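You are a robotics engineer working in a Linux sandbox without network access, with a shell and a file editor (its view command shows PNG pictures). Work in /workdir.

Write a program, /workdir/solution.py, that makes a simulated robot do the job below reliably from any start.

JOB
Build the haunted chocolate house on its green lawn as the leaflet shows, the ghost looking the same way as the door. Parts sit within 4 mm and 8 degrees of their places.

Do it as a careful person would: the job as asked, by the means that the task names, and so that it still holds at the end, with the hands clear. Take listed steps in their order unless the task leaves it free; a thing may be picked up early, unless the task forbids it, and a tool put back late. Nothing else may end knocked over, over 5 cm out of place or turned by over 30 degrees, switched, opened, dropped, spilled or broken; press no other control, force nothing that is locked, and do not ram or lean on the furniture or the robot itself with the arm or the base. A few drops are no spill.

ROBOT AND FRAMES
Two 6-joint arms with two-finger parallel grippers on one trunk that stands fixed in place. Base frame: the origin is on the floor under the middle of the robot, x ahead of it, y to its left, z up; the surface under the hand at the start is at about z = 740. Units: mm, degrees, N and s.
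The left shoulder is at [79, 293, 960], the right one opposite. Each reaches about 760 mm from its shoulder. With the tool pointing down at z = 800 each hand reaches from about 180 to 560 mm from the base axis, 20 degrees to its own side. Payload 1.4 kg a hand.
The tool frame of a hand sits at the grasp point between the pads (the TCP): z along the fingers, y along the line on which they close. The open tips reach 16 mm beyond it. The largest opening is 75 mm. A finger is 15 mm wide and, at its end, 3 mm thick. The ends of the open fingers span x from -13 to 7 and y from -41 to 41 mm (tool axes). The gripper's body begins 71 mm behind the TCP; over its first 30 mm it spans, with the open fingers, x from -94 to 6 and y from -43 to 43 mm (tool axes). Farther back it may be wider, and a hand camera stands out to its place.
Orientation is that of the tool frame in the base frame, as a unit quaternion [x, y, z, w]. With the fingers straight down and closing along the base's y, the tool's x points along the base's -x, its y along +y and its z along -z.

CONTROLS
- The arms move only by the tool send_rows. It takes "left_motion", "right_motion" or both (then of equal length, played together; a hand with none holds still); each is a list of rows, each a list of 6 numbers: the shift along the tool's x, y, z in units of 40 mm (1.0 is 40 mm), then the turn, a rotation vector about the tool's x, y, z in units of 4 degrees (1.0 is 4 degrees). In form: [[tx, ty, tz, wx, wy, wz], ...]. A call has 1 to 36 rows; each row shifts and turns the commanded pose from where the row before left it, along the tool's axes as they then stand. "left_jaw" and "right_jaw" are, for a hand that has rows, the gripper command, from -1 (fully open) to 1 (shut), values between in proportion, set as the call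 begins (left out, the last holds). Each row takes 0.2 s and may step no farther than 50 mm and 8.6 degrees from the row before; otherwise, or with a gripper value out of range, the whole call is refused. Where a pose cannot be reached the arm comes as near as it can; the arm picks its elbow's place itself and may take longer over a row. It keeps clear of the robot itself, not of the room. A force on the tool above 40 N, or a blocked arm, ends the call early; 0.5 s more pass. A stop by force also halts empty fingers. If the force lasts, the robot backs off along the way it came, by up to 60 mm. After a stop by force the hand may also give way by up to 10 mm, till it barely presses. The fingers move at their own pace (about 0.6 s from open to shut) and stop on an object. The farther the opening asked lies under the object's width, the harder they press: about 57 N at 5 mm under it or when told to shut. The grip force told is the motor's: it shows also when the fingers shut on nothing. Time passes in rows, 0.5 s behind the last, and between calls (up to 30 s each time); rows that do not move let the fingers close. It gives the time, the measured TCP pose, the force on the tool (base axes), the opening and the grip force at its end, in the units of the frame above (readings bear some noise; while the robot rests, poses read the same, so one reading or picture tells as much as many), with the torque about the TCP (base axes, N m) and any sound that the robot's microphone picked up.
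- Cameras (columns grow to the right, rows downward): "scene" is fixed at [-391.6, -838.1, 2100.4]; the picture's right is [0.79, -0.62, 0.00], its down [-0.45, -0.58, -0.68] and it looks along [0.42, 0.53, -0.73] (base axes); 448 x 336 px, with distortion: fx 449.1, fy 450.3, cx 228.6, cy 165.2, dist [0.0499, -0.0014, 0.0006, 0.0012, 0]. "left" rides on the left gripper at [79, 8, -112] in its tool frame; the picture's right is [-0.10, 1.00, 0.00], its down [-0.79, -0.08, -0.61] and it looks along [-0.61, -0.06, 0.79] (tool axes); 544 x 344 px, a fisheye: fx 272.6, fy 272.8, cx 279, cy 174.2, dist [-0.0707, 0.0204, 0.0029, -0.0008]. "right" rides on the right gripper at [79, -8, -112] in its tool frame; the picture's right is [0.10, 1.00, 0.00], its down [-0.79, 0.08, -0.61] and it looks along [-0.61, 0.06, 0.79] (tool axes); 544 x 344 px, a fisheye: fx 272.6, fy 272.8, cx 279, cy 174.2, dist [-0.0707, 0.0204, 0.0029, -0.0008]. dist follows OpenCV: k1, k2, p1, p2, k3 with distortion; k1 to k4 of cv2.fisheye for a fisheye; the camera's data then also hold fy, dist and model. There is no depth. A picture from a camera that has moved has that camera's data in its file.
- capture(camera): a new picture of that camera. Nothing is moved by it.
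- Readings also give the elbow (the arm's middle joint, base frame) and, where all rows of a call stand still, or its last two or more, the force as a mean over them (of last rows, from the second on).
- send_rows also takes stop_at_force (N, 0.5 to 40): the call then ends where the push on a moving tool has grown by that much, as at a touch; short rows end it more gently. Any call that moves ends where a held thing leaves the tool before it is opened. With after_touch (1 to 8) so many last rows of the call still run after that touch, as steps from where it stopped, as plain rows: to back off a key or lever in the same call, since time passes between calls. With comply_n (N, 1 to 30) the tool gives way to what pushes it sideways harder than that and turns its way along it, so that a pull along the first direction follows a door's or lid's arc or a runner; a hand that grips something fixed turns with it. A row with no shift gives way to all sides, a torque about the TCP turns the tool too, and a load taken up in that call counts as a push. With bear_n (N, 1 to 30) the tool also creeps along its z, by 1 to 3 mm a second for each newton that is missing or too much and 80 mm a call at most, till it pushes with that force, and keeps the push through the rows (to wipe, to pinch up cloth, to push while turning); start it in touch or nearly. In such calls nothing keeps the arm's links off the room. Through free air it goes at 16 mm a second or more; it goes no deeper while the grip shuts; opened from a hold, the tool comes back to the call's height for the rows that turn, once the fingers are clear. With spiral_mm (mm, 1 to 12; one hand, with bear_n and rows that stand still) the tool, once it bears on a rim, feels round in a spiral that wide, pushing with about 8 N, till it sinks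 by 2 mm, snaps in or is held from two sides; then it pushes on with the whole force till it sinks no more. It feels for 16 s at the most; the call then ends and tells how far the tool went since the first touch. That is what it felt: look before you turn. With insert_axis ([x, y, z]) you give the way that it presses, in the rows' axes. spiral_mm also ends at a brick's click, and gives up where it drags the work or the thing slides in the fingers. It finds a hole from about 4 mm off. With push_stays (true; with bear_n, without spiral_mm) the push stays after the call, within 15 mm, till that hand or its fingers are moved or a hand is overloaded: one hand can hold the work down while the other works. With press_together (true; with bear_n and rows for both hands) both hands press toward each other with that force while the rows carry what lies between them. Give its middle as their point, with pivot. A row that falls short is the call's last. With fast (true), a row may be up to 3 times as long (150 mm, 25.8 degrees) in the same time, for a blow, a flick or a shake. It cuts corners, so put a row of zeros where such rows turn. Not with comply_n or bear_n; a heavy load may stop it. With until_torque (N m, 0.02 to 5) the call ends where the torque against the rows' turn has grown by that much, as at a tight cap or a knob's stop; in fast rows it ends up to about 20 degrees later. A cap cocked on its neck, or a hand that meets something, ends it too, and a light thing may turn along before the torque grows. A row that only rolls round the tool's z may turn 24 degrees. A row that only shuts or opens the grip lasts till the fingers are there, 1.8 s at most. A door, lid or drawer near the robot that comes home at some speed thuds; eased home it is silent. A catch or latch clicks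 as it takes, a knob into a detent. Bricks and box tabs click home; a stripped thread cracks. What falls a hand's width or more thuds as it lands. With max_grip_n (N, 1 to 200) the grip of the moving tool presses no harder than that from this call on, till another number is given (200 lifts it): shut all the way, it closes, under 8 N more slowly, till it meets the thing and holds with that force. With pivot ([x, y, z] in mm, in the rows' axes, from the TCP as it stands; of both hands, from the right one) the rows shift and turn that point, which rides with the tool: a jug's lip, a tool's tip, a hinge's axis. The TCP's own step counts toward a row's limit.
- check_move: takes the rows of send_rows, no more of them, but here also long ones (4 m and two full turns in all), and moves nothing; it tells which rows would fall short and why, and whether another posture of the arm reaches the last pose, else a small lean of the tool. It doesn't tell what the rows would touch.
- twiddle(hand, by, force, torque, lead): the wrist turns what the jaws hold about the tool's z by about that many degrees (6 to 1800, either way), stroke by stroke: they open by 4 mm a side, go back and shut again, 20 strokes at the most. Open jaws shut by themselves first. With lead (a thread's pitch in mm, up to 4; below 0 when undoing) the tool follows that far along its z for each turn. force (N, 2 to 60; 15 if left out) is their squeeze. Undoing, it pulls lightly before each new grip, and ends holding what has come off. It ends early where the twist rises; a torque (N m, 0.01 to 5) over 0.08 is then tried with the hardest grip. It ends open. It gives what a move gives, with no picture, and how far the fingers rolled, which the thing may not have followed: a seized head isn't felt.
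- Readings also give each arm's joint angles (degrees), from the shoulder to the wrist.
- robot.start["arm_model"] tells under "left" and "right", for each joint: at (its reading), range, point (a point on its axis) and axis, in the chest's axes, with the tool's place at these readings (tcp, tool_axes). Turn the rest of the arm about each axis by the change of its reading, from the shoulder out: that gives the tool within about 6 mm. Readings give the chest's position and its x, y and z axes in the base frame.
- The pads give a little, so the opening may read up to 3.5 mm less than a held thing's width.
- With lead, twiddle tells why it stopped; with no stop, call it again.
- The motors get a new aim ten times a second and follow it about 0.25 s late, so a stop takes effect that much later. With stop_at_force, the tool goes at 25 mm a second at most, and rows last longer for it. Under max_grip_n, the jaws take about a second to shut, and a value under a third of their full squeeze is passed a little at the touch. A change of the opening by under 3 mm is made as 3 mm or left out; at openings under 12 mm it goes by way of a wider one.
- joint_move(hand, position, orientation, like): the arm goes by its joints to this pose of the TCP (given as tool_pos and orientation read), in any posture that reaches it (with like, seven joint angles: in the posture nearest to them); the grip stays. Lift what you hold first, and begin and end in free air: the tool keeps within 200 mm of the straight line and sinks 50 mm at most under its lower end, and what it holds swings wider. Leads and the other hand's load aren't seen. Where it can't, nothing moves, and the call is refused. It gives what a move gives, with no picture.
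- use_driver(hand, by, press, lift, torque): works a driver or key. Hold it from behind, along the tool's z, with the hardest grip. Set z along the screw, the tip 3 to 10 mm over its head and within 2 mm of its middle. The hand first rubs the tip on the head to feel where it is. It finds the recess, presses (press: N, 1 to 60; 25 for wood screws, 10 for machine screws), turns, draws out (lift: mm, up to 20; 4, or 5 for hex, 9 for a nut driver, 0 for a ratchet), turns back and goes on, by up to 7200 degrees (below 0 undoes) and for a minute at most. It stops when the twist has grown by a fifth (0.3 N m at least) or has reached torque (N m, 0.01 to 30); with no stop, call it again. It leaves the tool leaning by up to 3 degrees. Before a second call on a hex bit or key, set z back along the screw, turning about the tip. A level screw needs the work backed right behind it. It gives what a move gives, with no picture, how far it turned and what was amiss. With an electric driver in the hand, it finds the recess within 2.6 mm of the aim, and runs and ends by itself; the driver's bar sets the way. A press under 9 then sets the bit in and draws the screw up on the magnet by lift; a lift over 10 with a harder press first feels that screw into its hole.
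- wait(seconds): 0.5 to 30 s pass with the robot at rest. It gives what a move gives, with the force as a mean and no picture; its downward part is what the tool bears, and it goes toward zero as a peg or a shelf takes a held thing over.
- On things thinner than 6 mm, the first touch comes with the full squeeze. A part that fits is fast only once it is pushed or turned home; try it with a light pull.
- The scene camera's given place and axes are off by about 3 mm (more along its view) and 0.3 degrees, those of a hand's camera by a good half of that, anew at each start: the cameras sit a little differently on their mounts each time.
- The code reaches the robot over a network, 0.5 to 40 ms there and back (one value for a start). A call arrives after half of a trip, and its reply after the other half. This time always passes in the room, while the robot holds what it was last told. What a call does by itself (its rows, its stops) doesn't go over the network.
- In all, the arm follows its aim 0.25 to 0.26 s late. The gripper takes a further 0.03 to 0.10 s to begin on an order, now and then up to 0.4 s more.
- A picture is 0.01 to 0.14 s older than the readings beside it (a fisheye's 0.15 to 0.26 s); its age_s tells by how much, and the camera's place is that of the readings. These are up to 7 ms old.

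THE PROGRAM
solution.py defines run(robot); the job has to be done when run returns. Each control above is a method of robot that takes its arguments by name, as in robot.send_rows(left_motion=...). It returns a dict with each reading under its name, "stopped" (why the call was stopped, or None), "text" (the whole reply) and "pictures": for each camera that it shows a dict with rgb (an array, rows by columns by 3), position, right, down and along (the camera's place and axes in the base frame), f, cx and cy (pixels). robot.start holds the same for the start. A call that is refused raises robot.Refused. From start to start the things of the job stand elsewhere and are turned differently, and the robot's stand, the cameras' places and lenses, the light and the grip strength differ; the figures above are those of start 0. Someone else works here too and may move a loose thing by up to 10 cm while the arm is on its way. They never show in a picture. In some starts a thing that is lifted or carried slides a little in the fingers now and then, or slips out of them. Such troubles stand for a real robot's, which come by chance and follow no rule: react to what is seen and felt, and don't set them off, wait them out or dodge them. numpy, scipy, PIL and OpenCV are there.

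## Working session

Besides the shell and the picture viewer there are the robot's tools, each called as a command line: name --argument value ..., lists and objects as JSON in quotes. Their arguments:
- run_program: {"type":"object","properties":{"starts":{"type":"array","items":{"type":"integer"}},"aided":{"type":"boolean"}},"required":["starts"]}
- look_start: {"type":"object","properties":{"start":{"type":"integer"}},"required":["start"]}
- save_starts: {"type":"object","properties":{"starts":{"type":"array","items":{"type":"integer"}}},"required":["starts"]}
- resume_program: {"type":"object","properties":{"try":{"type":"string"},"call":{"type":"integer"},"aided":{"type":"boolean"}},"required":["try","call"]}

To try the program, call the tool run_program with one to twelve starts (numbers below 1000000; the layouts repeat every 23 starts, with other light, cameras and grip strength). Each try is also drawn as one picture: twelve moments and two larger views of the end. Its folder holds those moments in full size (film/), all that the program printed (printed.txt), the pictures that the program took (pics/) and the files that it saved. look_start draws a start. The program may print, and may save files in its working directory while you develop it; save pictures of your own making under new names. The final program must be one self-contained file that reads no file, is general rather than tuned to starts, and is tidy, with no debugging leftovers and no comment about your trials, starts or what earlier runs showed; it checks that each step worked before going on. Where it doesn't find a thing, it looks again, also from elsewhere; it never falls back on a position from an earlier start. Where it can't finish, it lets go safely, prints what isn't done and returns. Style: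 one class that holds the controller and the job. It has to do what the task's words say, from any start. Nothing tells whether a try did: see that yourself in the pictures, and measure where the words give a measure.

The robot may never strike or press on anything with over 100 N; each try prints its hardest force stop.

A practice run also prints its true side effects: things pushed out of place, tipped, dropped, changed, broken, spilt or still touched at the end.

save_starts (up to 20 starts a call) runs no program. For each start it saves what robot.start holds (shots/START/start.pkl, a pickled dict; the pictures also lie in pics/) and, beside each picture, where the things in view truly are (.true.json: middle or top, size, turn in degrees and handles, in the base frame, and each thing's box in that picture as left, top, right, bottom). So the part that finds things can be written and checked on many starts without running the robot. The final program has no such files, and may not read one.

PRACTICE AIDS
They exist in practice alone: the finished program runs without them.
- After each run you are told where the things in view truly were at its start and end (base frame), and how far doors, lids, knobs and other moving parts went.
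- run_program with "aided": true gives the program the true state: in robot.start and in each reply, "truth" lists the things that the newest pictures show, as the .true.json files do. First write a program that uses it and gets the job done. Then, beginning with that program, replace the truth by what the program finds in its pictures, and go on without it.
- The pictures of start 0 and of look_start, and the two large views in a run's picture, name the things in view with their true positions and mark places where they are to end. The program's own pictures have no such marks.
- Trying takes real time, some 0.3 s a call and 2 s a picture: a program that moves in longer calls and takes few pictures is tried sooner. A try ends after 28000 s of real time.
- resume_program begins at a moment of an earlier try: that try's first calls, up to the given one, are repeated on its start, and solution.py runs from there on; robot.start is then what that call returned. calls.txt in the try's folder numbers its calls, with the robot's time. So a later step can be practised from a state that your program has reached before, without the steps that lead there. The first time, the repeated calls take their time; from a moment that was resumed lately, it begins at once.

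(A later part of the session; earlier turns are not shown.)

View /workdir/v/m.png

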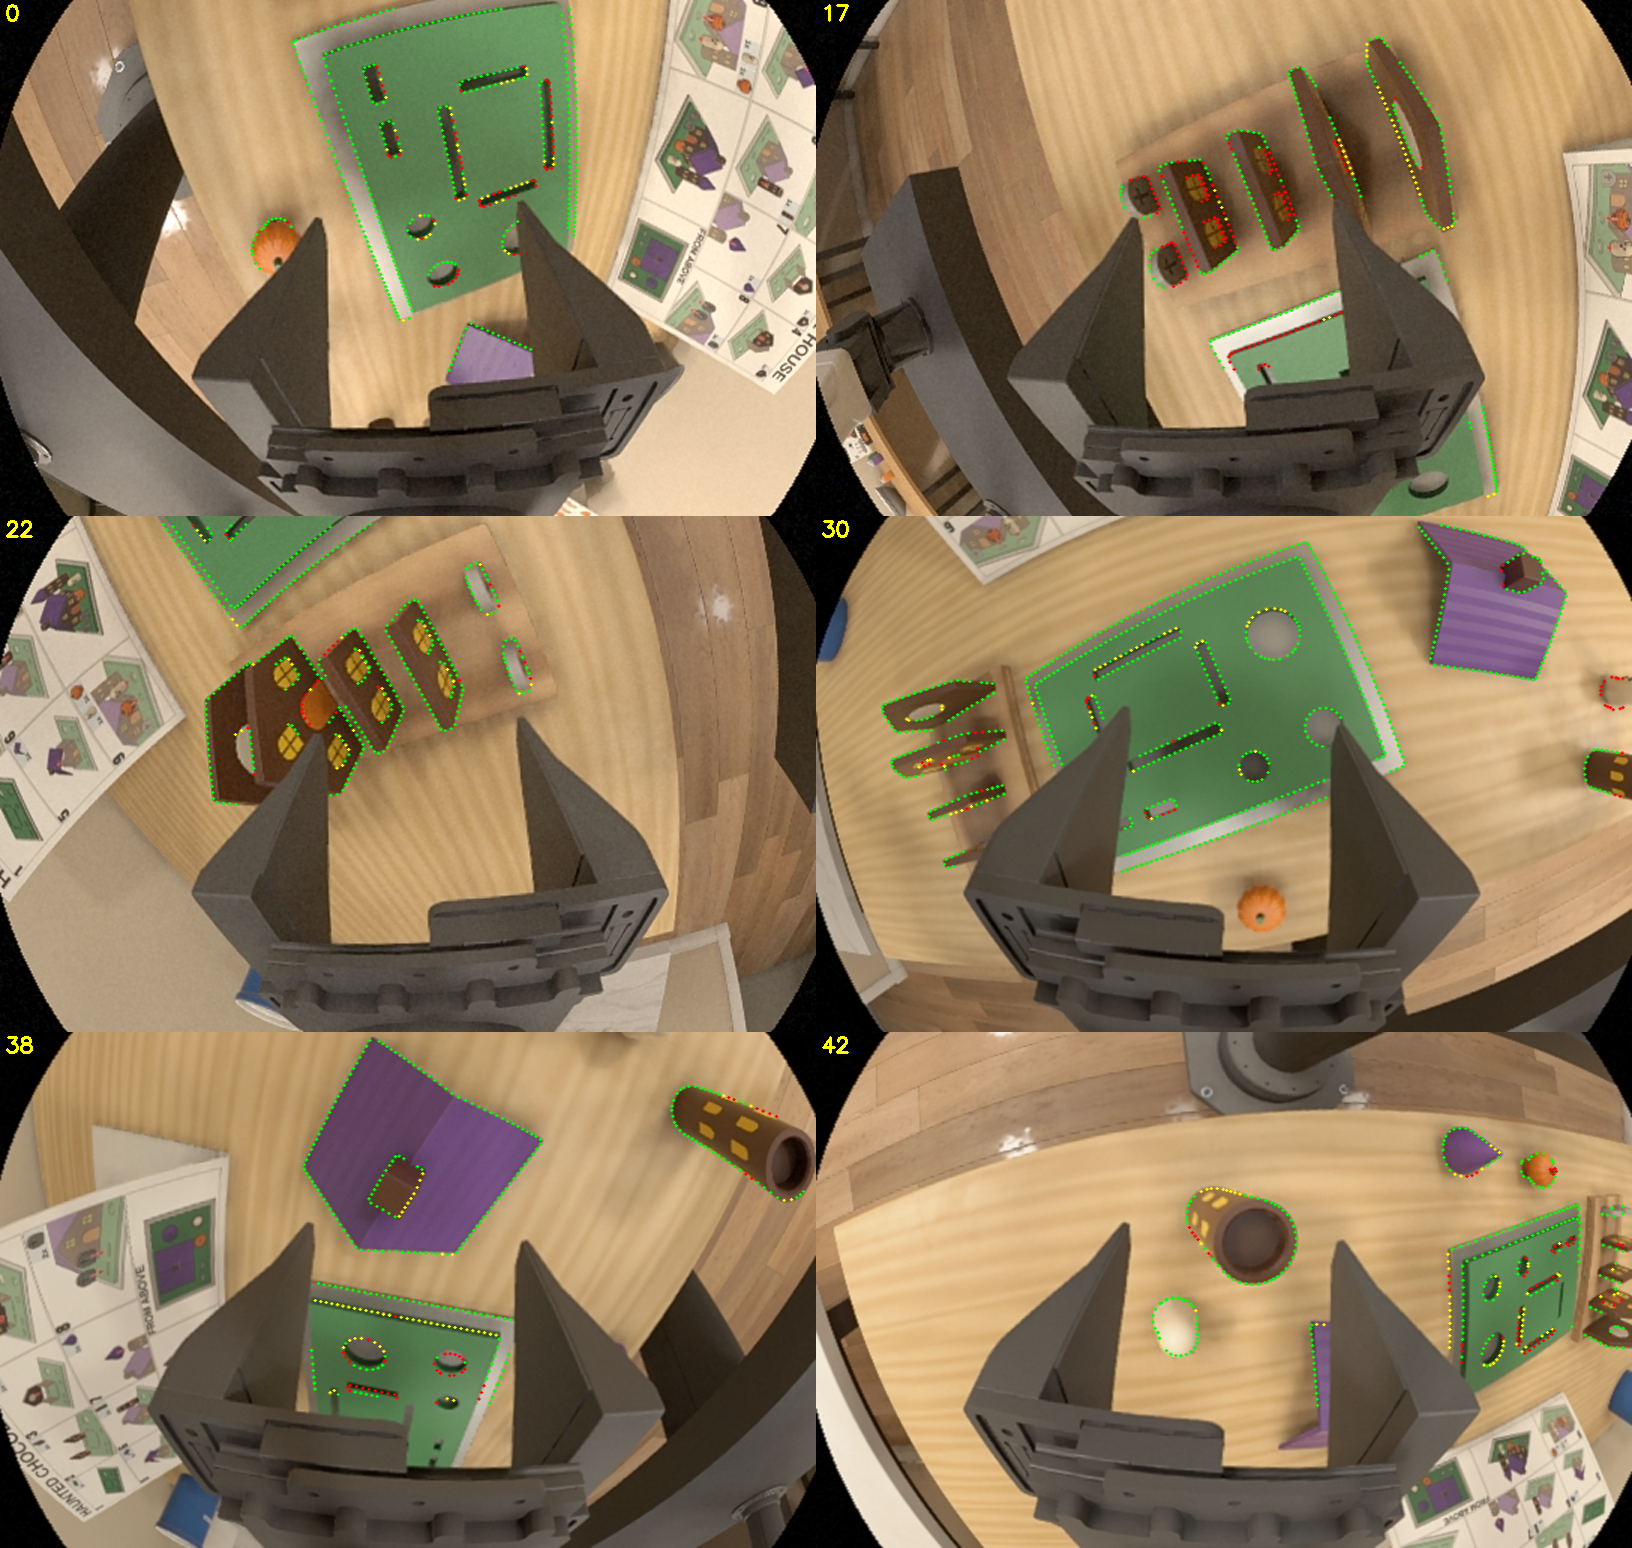

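```bash
cd /workdir && cat > t9.py <<'E'
exec(open('vt.py').read().split("if __name__")[0])
data={}
def gather(b,v,tag):
    h,w=v.rgb.shape[:2]
    px=np.stack(np.meshgrid(np.arange(w),np.arange(h)),-1).reshape(-1,2)
    rays=to_rays(v.lens,px)
    d,c,o=b.cast(v,rays)
    good=np.array([t.support>.35 or t.kind in('block',) or (t.kind in('ghost','tombstone') and t.shown>5 and b.lawn.support+b.things[9].support+b.things[7].support>.5) for t in b.things]+[True])
    cam=b.place(v.arm.camera);hd=rays@cam[:3,:3].T;sp=cam[:3,3]+hd*((740-cam[2,3])/np.minimum(hd[:,2],-.01))[:,None]
    c[(c==-1)&(abs(sp[:,0]-400)<180)&(abs(sp[:,1])<450)]=0
    sh=shades(cv2.GaussianBlur(v.rgb,(0,0),.8))-v.table
    for name,k in COLOUR.items():
        m=((c==k)&good[o]&(length(px-(279,174))<265)).reshape(h,w).astype(np.uint8)
        m=cv2.erode(m,np.ones((5,5) if name not in('black','table') else (15,15),np.uint8))>0
        idx=np.flatnonzero(m.ravel())
        for own in np.unique(o[idx]):
            j=idx[o[idx]==own];j=np.random.permutation(j)[:300]
            data.setdefault(name,[]).append((tag,b.things[own].kind if own>=0 else '',sh.reshape(-1,3)[j]))
L=pickle.load(open('runs/006_start19/log.pkl','rb'))
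b=Builder(Record(start=pickle.load(open('shots/19/start.pkl','rb'))));seed(b,truth(19))
for i,l in enumerate(L[:45]):
    arm=b.arms[l['cam']];v=b.make_view(arm,l['pic']);absorb(b,v);gather(b,v,19)
ims=[]
for s in range(23):
    st=pickle.load(open(f'shots/{s}/start.pkl','rb'))
    b=Builder(Record(start=st));seed(b,truth(s))
    for h in SIDE:
        v=b.make_view(b.arms[h],st['pictures'][h]);o=absorb(b,v);gather(b,v,s);print(s,h,v.table,o)
        ims.append(draw(v,.75,s))
cv2.imwrite('v/m2.png',mont(ims[:20],4))
pickle.dump(data,open('colours.pkl','wb'))
E
cat > t10.py <<'E'
exec(open('src/p1.py').read())
import pickle
from montage import mont
data=pickle.load(open('colours.pkl','rb'))
ims=[]
for name,d in data.items():
    a=np.vstack([x[2] for x in d]);tag=np.concatenate([[x[0]]*len(x[2]) for x in d])
    im=np.full((300,800,3),255,np.uint8)
    for k,(ax,ay) in enumerate(((0,1),(2,1))):
        x0,x1=(-2.5,.7) if ax==0 else (np.median(a[:,2])-.8,np.median(a[:,2])+.8)
        y0=np.median(a[:,1])-.6
        u=((a[:,ax]-x0)/(x1-x0)*400).astype(int).clip(0,399)+400*k;v=(299-(a[:,1]-y0)/1.2*300).astype(int).clip(0,299)
        im[v[tag==19],u[tag==19]]=(200,0,0);im[v[tag!=19],u[tag!=19]]=(0,0,200)
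        for t in np.arange(-2.5,2.6,.25):
            if x0<t<x1: cv2.putText(im,'%g'%t,(int((t-x0)/(x1-x0)*400)+400*k,295),0,.3,(0,0,0),1)
        for t in np.arange(-2,2,.2):
            if y0<t<y0+1.2: cv2.putText(im,'%.1f'%t,(400*k,int(299-(t-y0)/1.2*300)),0,.3,(0,0,0),1)
    cv2.putText(im,name,(30,20),0,.7,(0,0,0),2);ims.append(im)
    print(name,len(a),np.round(np.percentile(a,[5,50,95],axis=0).T,2).tolist())
cv2.imwrite('v/m.png',mont(ims,2))
E
export OMP_NUM_THREADS=1 OPENBLAS_NUM_THREADS=1; python t9.py; python t10.py
```

```text
0 left [ 4.83  0.26 -0.42] ['lawn 0.75/447', 'block 0.82/211', 'roof 0.94/82', 'spire 1.00/21', 'ghost 0.85/27']
0 right [ 4.77  0.25 -0.41] ['lawn 0.81/283', 'block 0.77/94', 'roof 1.00/53', 'tower 0.85/47', 'spire 0.85/27', 'ghost 0.96/25', 'pumpkin 0.64/22']
1 left [ 5.05  0.18 -0.42] ['lawn 0.53/145', 'block 0.73/26', 'roof 0.91/46', 'tower 0.67/21', 'ghost 0.92/12']
1 right [ 5.16  0.22 -0.45] ['lawn 0.77/132', 'block 0.91/53', 'tower 0.47/19', 'spire 0.55/22', 'ghost 0.82/11', 'pumpkin 0.38/16']
2 left [ 4.92  0.27 -0.45] ['lawn 0.80/414', 'block 0.66/203', 'roof 0.97/71', 'tower 0.77/22', 'ghost 0.56/25']
2 right [ 4.96  0.28 -0.48] ['lawn 0.72/154', 'block 0.47/109', 'roof 0.29/38', 'tower 0.04/28', 'spire 0.11/27', 'ghost 0.52/33', 'pumpkin 0.86/22']
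3 left [ 4.92  0.27 -0.46] ['lawn 0.60/171', 'block 0.66/93', 'roof 0.83/35', 'tower 0.74/19', 'ghost 0.38/13', 'pumpkin 0.90/10']
3 right [ 4.97  0.22 -0.43] ['lawn 0.74/235', 'block 0.76/86', 'roof 1.00/37', 'tower 0.92/49', 'spire 1.00/11', 'ghost 0.81/21']
4 left [ 4.77  0.26 -0.44] ['lawn 0.73/388', 'block 0.67/183', 'roof 0.92/62', 'tower 0.76/42', 'spire 0.50/26', 'pumpkin 0.76/25']
4 right [ 4.81  0.29 -0.46] ['lawn 0.72/210', 'block 0.56/100', 'roof 1.00/28', 'tower 0.82/45', 'spire 0.65/26', 'ghost 0.33/24', 'pumpkin 0.88/26']
5 left [ 4.8   0.27 -0.49] ['lawn 0.58/77', 'roof 0.89/47', 'tower 0.89/28', 'spire 1.00/14', 'ghost 0.47/17']
5 right [ 4.89  0.31 -0.51] ['lawn 0.82/119', 'roof 0.97/70', 'tower 0.83/46', 'spire 0.76/25', 'pumpkin 0.74/19']
6 left [ 4.87  0.26 -0.44] ['lawn 0.67/95', 'block 0.72/134', 'roof 0.81/47', 'tower 0.79/14', 'spire 0.95/20', 'ghost 0.29/17', 'pumpkin 0.85/13']
6 right [ 4.83  0.3  -0.45] ['lawn 0.70/155', 'block 0.83/108', 'roof 0.95/21', 'tower 0.76/50', 'spire 0.70/30', 'ghost 0.93/28', 'pumpkin 0.81/32']
7 left [ 5.18  0.27 -0.44] ['lawn 0.83/286', 'block 0.74/149', 'roof 0.91/23', 'tower 0.62/37', 'ghost 0.61/23', 'pumpkin 0.88/17']
7 right [ 5.    0.25 -0.45] ['lawn 0.76/83', 'block 0.84/90', 'roof 0.96/24', 'tower 0.47/45', 'ghost 0.87/15', 'pumpkin 0.59/22']
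8 left [ 4.77  0.35 -0.49] ['lawn 0.55/127', 'block 0.72/111', 'roof 0.87/54', 'tower 0.77/26', 'spire 1.00/17', 'pumpkin 0.82/11']
8 right [ 4.99  0.23 -0.42] ['lawn 0.63/149', 'block 0.61/109', 'roof 0.94/84', 'spire 0.71/28', 'ghost 0.86/29']
9 left [ 4.79  0.31 -0.43] ['lawn 0.77/385', 'block 0.67/160', 'roof 0.93/55', 'tower 0.77/39', 'spire 0.86/22', 'ghost 0.72/25']
9 right [ 4.85  0.27 -0.42] ['lawn 0.64/315', 'block 0.69/70', 'roof 0.97/73', 'tower 0.96/45', 'spire 0.86/21', 'ghost 0.81/27', 'pumpkin 0.88/25']
10 left [ 4.94  0.26 -0.45] ['lawn 0.69/433', 'block 0.65/228', 'roof 0.95/65', 'tower 0.74/47', 'spire 0.00/0', 'ghost 0.81/26', 'pumpkin 0.73/11']
10 right [ 4.95  0.26 -0.45] ['lawn 0.50/350', 'roof 0.95/44', 'tower 0.30/40', 'spire 0.00/0', 'ghost 0.97/31', 'pumpkin 0.73/30']
11 left [ 5.19  0.25 -0.41] ['lawn 0.61/127', 'block 0.78/78', 'roof 0.92/48', 'spire 1.00/16', 'pumpkin 0.80/15']
11 right [ 5.05  0.25 -0.41] ['lawn 0.68/107', 'tower 0.43/30', 'spire 0.72/25', 'ghost 0.62/26', 'pumpkin 0.68/19']
12 left [ 5.05  0.24 -0.43] ['lawn 0.70/364', 'block 0.81/150', 'roof 1.00/16', 'tower 0.50/34', 'spire 0.96/23', 'ghost 0.92/26', 'pumpkin 0.75/20']
12 right [ 5.09  0.27 -0.44] ['lawn 0.70/184', 'block 0.69/97', 'roof 1.00/41', 'spire 0.93/27', 'ghost 1.00/31', 'pumpkin 0.56/25']
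13 left [ 5.06  0.3  -0.44] ['lawn 0.75/294', 'block 0.72/119', 'roof 0.83/18', 'tower 0.66/32', 'spire 0.92/26', 'ghost 0.53/19', 'pumpkin 0.81/27']
13 right [ 5.    0.26 -0.38] ['lawn 0.82/60', 'block 0.61/72', 'roof 1.00/35', 'spire 0.56/25', 'pumpkin 0.74/19']
14 left [ 5.12  0.29 -0.47] ['lawn 0.70/160', 'block 0.65/108', 'roof 0.85/53', 'spire 0.93/14', 'ghost 0.68/19']
14 right [ 5.14  0.17 -0.38] ['lawn 0.74/149', 'block 0.81/84', 'roof 0.93/69', 'tower 0.39/41', 'spire 0.71/28', 'ghost 0.69/32', 'pumpkin 0.76/29']
15 left [ 5.07  0.23 -0.44] ['lawn 0.59/172', 'block 0.86/80', 'roof 0.92/39', 'tower 0.88/26', 'spire 1.00/12']
15 right [ 5.13  0.25 -0.44] ['lawn 0.62/82', 'roof 1.00/58', 'tower 0.69/32', 'ghost 0.55/22', 'pumpkin 0.77/22']
16 left [ 4.98  0.26 -0.42] ['lawn 0.66/154', 'roof 0.87/47', 'tower 1.00/12', 'ghost 0.62/16', 'pumpkin 0.73/11']
16 right [ 4.96  0.28 -0.41] ['lawn 0.79/277', 'block 0.93/85', 'roof 0.90/31', 'tower 0.82/22', 'spire 0.88/26', 'ghost 0.53/15', 'pumpkin 0.68/19']
17 left [ 5.03  0.26 -0.48] ['lawn 0.72/108', 'block 0.71/52', 'roof 0.88/41', 'tower 0.70/27', 'spire 0.95/21', 'ghost 0.33/12', 'pumpkin 0.94/16']
17 right [ 5.    0.34 -0.52] ['lawn 0.62/132', 'block 0.63/104', 'tower 0.31/49', 'spire 0.85/27', 'ghost 0.87/30', 'pumpkin 0.83/30']
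18 left [ 4.9   0.28 -0.44] ['lawn 0.72/416', 'block 0.62/123', 'roof 0.45/69', 'tower 0.27/37', 'ghost 0.93/29', 'pumpkin 0.73/26']
18 right [ 4.96  0.28 -0.46] ['lawn 0.56/217', 'block 0.49/109', 'roof 1.00/25', 'tower 0.84/49', 'spire 0.96/26', 'ghost 0.93/30', 'pumpkin 0.71/31']
19 left [ 5.04  0.26 -0.45] ['lawn 0.74/354', 'block 0.78/130', 'roof 0.93/74', 'tower 0.77/30', 'spire 0.88/25', 'ghost 0.36/22', 'pumpkin 0.85/27']
19 right [ 5.06  0.25 -0.44] ['lawn 0.71/212', 'block 0.70/106', 'roof 0.59/66', 'tower 0.89/45', 'spire 0.70/27', 'ghost 0.10/20', 'pumpkin 0.80/25']
20 left [ 4.85  0.3  -0.48] ['lawn 0.81/359', 'block 0.58/193', 'leaflet 1.00/34', 'roof 0.93/72', 'tower 0.32/25', 'spire 0.70/27', 'ghost 0.88/26']
20 right [ 5.    0.29 -0.48] ['lawn 0.58/236', 'block 0.63/54', 'leaflet 0.45/51', 'roof 0.35/83', 'tower 0.69/51', 'spire 0.43/28', 'ghost 0.78/27', 'pumpkin 0.83/18']
21 left [ 4.93  0.26 -0.43] ['lawn 0.80/304', 'block 0.81/118', 'roof 0.98/59', 'spire 1.00/25', 'ghost 0.76/25', 'pumpkin 0.93/14']
21 right [ 5.05  0.32 -0.47] ['lawn 0.63/108', 'block 0.71/28', 'tower 0.79/39', 'spire 1.00/15', 'ghost 0.12/16']
22 left [ 5.11  0.26 -0.43] ['lawn 0.67/290', 'block 0.80/201', 'roof 0.94/62', 'tower 0.71/38', 'spire 0.80/25', 'ghost 0.93/28', 'pumpkin 0.79/29']
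22 right [ 5.07  0.29 -0.46] ['lawn 0.70/236', 'block 0.58/100', 'roof 0.96/51', 'tower 0.63/38', 'spire 0.69/26', 'ghost 0.58/19', 'pumpkin 0.85/26']
table 27300 [[-0.53, -0.06, 0.1], [-0.03, -0.0, 0.07], [-0.05, 0.01, 0.09]]
green 25676 [[-0.8, -0.57, -0.38], [-0.73, -0.69, -0.58], [-0.14, -0.09, 0.01]]
hole 16856 [[-1.63, -0.68, 0.01], [-0.62, -0.2, -0.13], [-0.14, 0.24, 0.35]]
grey 36646 [[-1.28, -0.35, 0.32], [-0.22, -0.16, 0.05], [-0.01, 0.27, 0.36]]
orange 18079 [[-1.3, -0.61, -0.15], [0.33, 0.47, 0.55], [-1.07, -0.63, -0.18]]
purple 33151 [[-1.02, -0.68, -0.22], [-0.01, 0.19, 0.25], [0.63, 0.86, 1.0]]
black 27300 [[-1.62, -1.06, 0.02], [-0.19, -0.13, 0.0], [0.03, 0.28, 0.36]]
wood 23067 [[-0.92, -0.43, -0.1], [0.03, 0.08, 0.14], [-0.15, -0.01, 0.07]]
brown 66440 [[-1.79, -1.31, -0.72], [0.08, 0.23, 0.35], [-0.56, -0.11, 0.22]]
yellow 6781 [[-1.37, -0.89, -0.55], [0.08, 0.12, 0.23], [-1.51, -1.1, -0.77]]
cream 15209 [[-0.44, -0.08, 0.35], [-0.14, -0.08, 0.01], [0.02, 0.16, 0.24]]
paper 600 [[-0.77, 0.16, 0.3], [-0.41, -0.16, -0.14], [0.02, 0.3, 0.32]]
```

View /workdir/v/m.png

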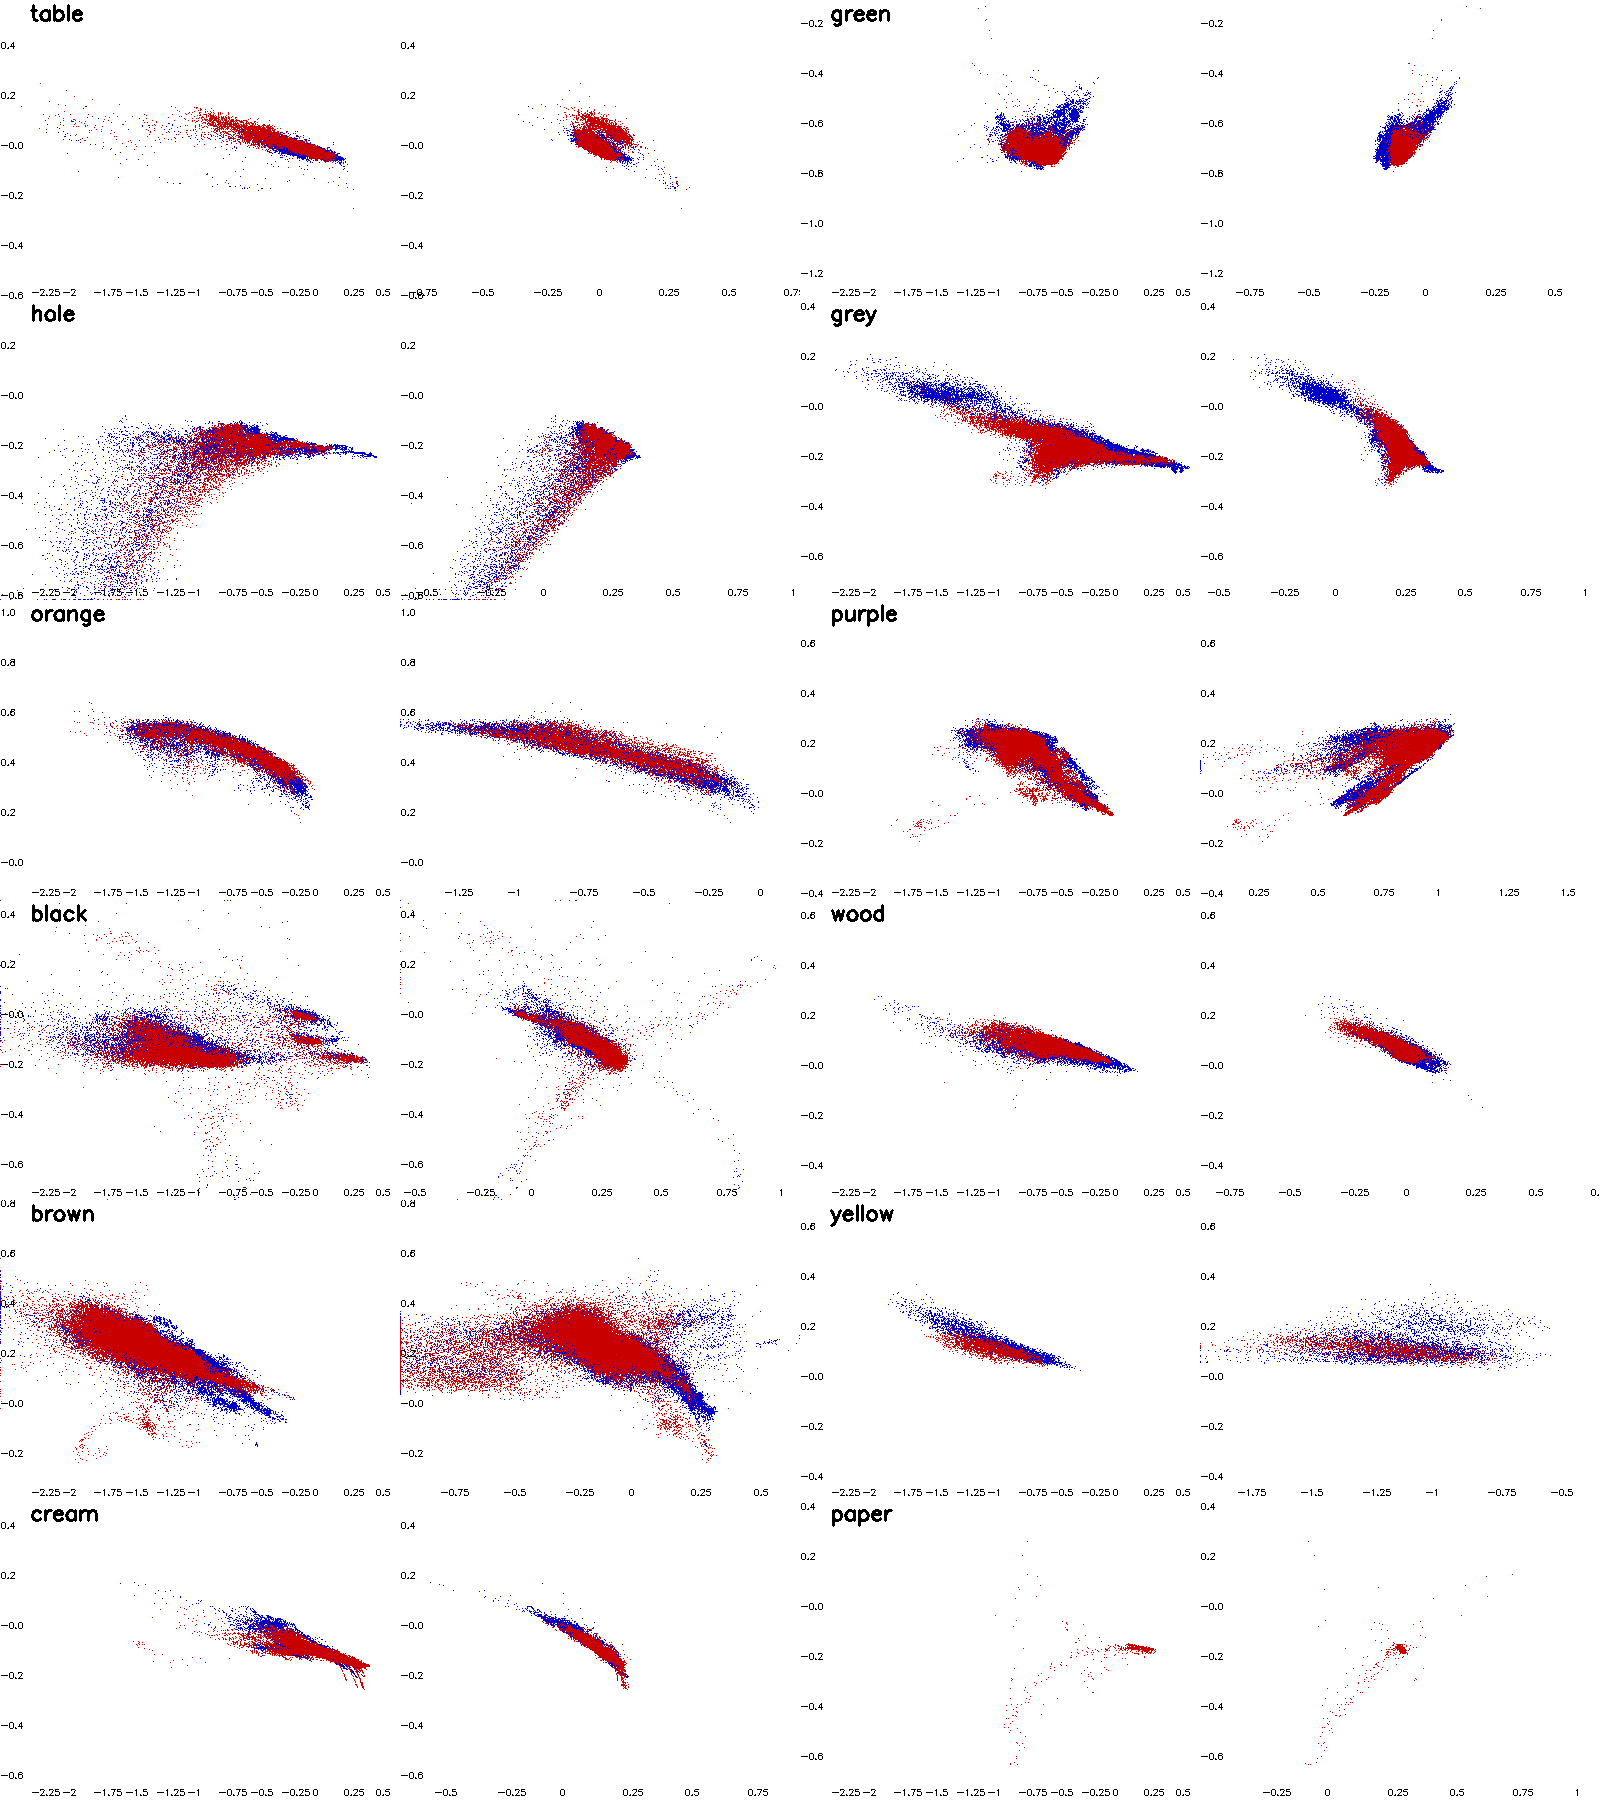

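View /workdir/v/m2.png

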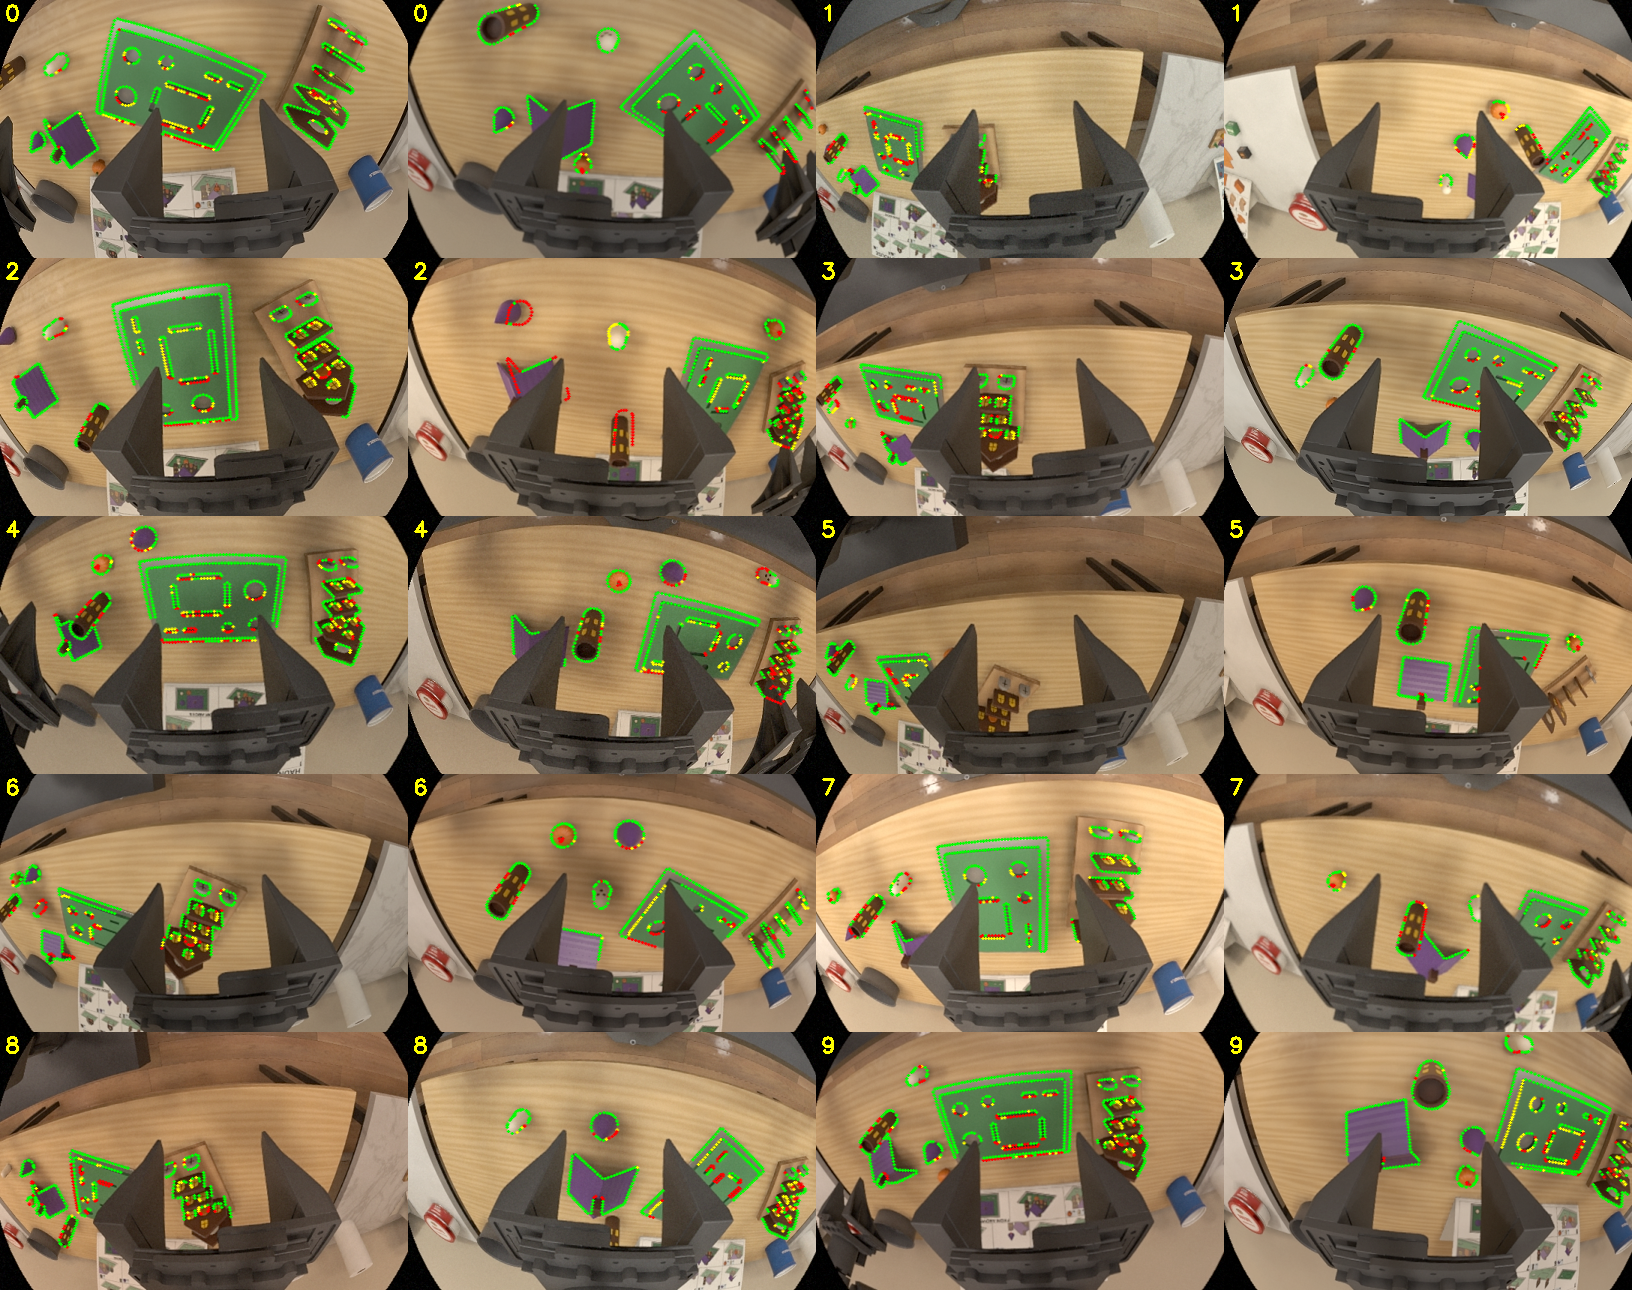

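```bash
cd /workdir && python - <<'E'
s=open('src/p1.py').read()
a=s.index("# Brightness, red over");b=s.index("def bend(")
s=s[:a]+'''# A shade is a brightness, red over green and blue over green, as logarithms less the table's.
# Each colour runs from its shade in the dark to its shade in the light, with a spread about that line.
COLOURS = {
    'table': ((-0.70, 0.04, -0.03), (0.08, -0.01, 0.01), (0.12, 0.025, 0.04)),
    'wood': ((-1.05, 0.14, -0.15), (-0.15, 0.05, 0.04), (0.15, 0.03, 0.06)),
    'green': ((-0.78, -0.72, -0.13), (-0.40, -0.56, 0.02), (0.15, 0.06, 0.06)),
    'moss': ((-1.90, -0.65, -0.25), (-1.20, -0.72, -0.20), (0.25, 0.14, 0.14)),
    'hole': ((-1.65, -0.62, -0.16), (-0.55, -0.16, 0.27), (0.42, 0.10, 0.09)),
    'grey': ((-0.75, -0.16, 0.21), (0.35, -0.21, 0.34), (0.18, 0.05, 0.05)),
    'stone': ((-1.55, 0.06, -0.06), (-0.05, -0.19, 0.32), (0.25, 0.04, 0.06)),
    'brown': ((-1.80, 0.32, -0.25), (-0.75, 0.08, 0.20), (0.20, 0.06, 0.13)),
    'yellow': ((-1.45, 0.20, -1.15), (-0.55, 0.08, -1.00), (0.18, 0.05, 0.22)),
    'orange': ((-1.30, 0.56, -1.05), (-0.18, 0.36, -0.22), (0.18, 0.05, 0.15)),
    'purple': ((-0.92, 0.23, 0.88), (-0.22, 0.02, 0.70), (0.20, 0.06, 0.16)),
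    'cream': ((-0.55, -0.01, 0.03), (0.32, -0.14, 0.23), (0.14, 0.025, 0.035)),
    'paper': ((-0.15, -0.15, 0.27), (0.35, -0.17, 0.30), (0.12, 0.025, 0.035)),
    'black': ((-1.70, -0.08, 0.18), (-0.85, -0.16, 0.31), (0.20, 0.045, 0.08)),
}
COLOUR = {name: index for index, name in enumerate(COLOURS)}
DARK, LIGHT, BLUR = np.array(list(COLOURS.values()), np.float32).transpose(1, 0, 2)
COLOUR_VOLUME = BLUR.prod(1) * (1 + length((LIGHT - DARK) / BLUR) / 2.5)
TO_SHADES = np.array([[1 / 3, 1, 0], [1 / 3, -1, -1], [1 / 3, 0, 1]], np.float32)
CONTRAST = np.array([0.25, 0.07, 0.10], np.float32)


def shades(rgb):
    return np.log(rgb + 6.0) @ TO_SHADES


def likeness(shade, colour):
    """From 1 for a colour's own shades down to 0 far from them."""
    offset, run = (shade - DARK[colour]) / BLUR[colour], (LIGHT[colour] - DARK[colour]) / BLUR[colour]
    share = (np.einsum('...k,...k', offset, run) / (run * run).sum(-1)).clip(0, 1)
    offset = offset - share[..., None] * run
    return 1 / (1 + np.einsum('...k,...k', offset, offset) / 12)


'''+s[b:]
a=s.index("    known = (outer >= 0)");b=s.index("    peak = np.zeros")
s=s[:a]+'''    fits_inside = likeness(inside, inner[:, None]) ** 2
    fits_outside = np.where(outer[:, None] >= 0, likeness(outside, outer[:, None]) ** 2,
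                            1 - 0.8 * likeness(outside, inner[:, None]) ** 3)
    strength = np.maximum((step * unit((inside - outside) / CONTRAST)).sum(-1), 0)
'''+s[b:]
s=s.replace("(box((-125, 125), (-85, 85), (6, 16)), 'green'),\n        marks=[","(box((-125, 125), (-85, 85), (6, 15.98)), 'moss'),\n        marks=[(box((-125, 125), (-85, 85), (15.9, 16)), 'green'),\n               ")
s=s.replace("arc(15, 29)), 'grey'), tab(13, 'grey')","arc(15, 29)), 'stone'), tab(13, 'stone')")
open('src/p1.py','w').write(s)
s=open('src/p2.py').read()
s=s.replace("""likeness(shade - view.table, colour) / COLOUR_SPREAD[colour].prod()
                         for colour in COLOUR.values()])""","likeness(shade, colour) ** 7 / COLOUR_VOLUME[colour] for colour in COLOUR.values()])")
s=s.replace("        odds = np.stack(","        shade -= view.table\n        odds = np.stack(")
s=s.replace("odds.sum(0) + 1.0","odds.sum(0) + 2.0")
open('src/p2.py','w').write(s)
E
cat >> vt.py <<'E'
    b=Builder(Record(start=pickle.load(open('shots/19/start.pkl','rb'))));seed(b,truth(19));ims=[]
    for i,l in enumerate(L[:45]):
        arm=b.arms[l['cam']];v=b.make_view(arm,l['pic']);o=absorb(b,v)
        if i in (0,30,38,22): ims.append(draw(v,4,i)[{0:0,30:50,38:650,22:200}[i]:][:700,{0:850,30:700,38:700,22:500}[i]:][:,:800])
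    cv2.imwrite('v/m.png',mont(ims,2))
E
export OMP_NUM_THREADS=1 OPENBLAS_NUM_THREADS=1; python vt.py | tail -34
```

```text
27 right [ 4.96  0.25 -0.44] ['lawn 0.75/406', 'block 0.95/22', 'roof 0.68/40', 'tower 0.75/16', 'spire 0.83/35', 'pumpkin 0.77/31'] 0.08 0.11
28 right [ 4.88  0.24 -0.43] ['lawn 0.88/400', 'block 0.86/66', 'pumpkin 0.84/31'] 0.09 0.08
29 right [ 5.06  0.24 -0.43] ['lawn 0.94/373', 'block 0.94/71', 'spire 0.86/35', 'pumpkin 0.70/27'] 0.09 0.10
30 right [ 4.94  0.24 -0.43] ['lawn 0.93/470', 'block 0.87/135', 'roof 0.94/100', 'tower 0.84/19', 'ghost 0.43/14'] 0.10 0.12
31 right [ 4.99  0.24 -0.43] ['lawn 0.91/472', 'block 0.94/80', 'spire 1.00/30', 'pumpkin 0.80/15'] 0.09 0.10
32 right [ 4.94  0.25 -0.46] ['lawn 0.93/510', 'spire 1.00/31', 'pumpkin 1.00/10'] 0.10 0.08
33 right [ 4.95  0.24 -0.42] ['lawn 0.84/441', 'block 0.88/26', 'spire 1.00/26', 'pumpkin 0.82/34'] 0.10 0.11
34 right [ 5.03  0.24 -0.42] ['lawn 0.91/428', 'spire 0.97/29', 'pumpkin 0.91/33'] 0.09 0.07
35 right [ 5.03  0.23 -0.39] ['lawn 0.93/475', 'block 1.00/10', 'tower 0.85/13', 'spire 0.97/31', 'pumpkin 0.89/35'] 0.09 0.10
36 right [ 5.01  0.25 -0.45] ['lawn 1.00/10', 'roof 0.89/116', 'tower 0.62/56', 'ghost 0.68/31'] 0.11 0.08
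37 right [ 5.06  0.24 -0.42] ['roof 0.92/134', 'tower 0.92/37', 'spire 1.00/15'] 0.12 0.05
38 right [ 4.95  0.24 -0.42] ['lawn 0.78/185', 'roof 0.88/141', 'tower 0.85/52'] 0.10 0.07
39 right [ 5.04  0.24 -0.42] ['lawn 0.82/198', 'roof 0.94/139', 'tower 0.85/61', 'ghost 0.42/33'] 0.09 0.08
40 right [ 5.04  0.24 -0.43] ['lawn 0.74/152', 'roof 0.93/138', 'tower 0.87/53', 'ghost 0.54/37'] 0.10 0.08
41 right [ 5.06  0.23 -0.39] ['lawn 0.81/21', 'roof 0.91/140', 'spire 0.67/30', 'ghost 0.33/21'] 0.11 0.07
42 right [ 5.07  0.24 -0.44] ['lawn 0.88/200', 'block 0.90/41', 'roof 1.00/16', 'tower 0.83/54', 'spire 0.82/28', 'ghost 0.85/34', 'pumpkin 0.82/22'] 0.12 0.14
43 right [ 5.15  0.25 -0.44] ['tower 0.69/51', 'spire 0.93/15', 'ghost 0.90/29'] 0.13 0.05
44 right [ 5.01  0.26 -0.47] ['lawn 0.75/121', 'block 1.00/24', 'roof 0.99/86', 'tower 0.70/76', 'spire 0.83/30', 'ghost 0.66/32', 'pumpkin 0.83/18'] 0.12 0.14
[-0.76  0.14  0.38  2.56 -0.78  0.93] [ 7.06  8.56 -1.6   0.39  0.27 -0.27] [ 3.12  0.68 -5.74  0.07 -0.11 -0.09] [-0.06  0.12 -1.21 -0.03 -0.   -0.01]
[-0.06  0.33  0.57  1.25  1.04 -0.17] [ 9.46 -2.05 -1.23 -0.09 -0.23  0.47] [-3.09  1.26 -1.23 -0.09 -0.31  0.02] [ 0.15  0.36  0.11 -0.05  0.02  0.01]
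lawn [454.66  56.44 739.96   0.04   0.09 -83.48]
block [443.86 289.52 739.87   0.04   0.03 -89.26]
leaflet None
tombstone [-28.13 -96.06   8.01   0.31   0.     0.01]
tombstone [ 28.05 -96.1    8.     0.38   0.01   0.02]
side wall [ -0.05 -48.18   7.99  -0.08   0.01   0.07]
side wall [-0.03 -0.19  7.95 -0.27 -0.01 -0.01]
door gable [ 0.   48.2   7.98 -0.09 -0.01 -0.09]
moon gable [-0.08 96.15  8.02 -0.25  0.04  0.02]
roof [ 493.47 -213.1   739.21   -0.12   -0.11  163.21]
tower [ 310.74 -318.39  740.4    -0.05    0.06  119.04]
spire [275.28 -81.96 740.13   0.03  -0.03 -30.89]
ghost [ 382.71 -360.3   740.28    0.01   -0.06   94.03]
pumpkin [291.17  45.09 740.18  -0.01   0.01 -40.87]
```

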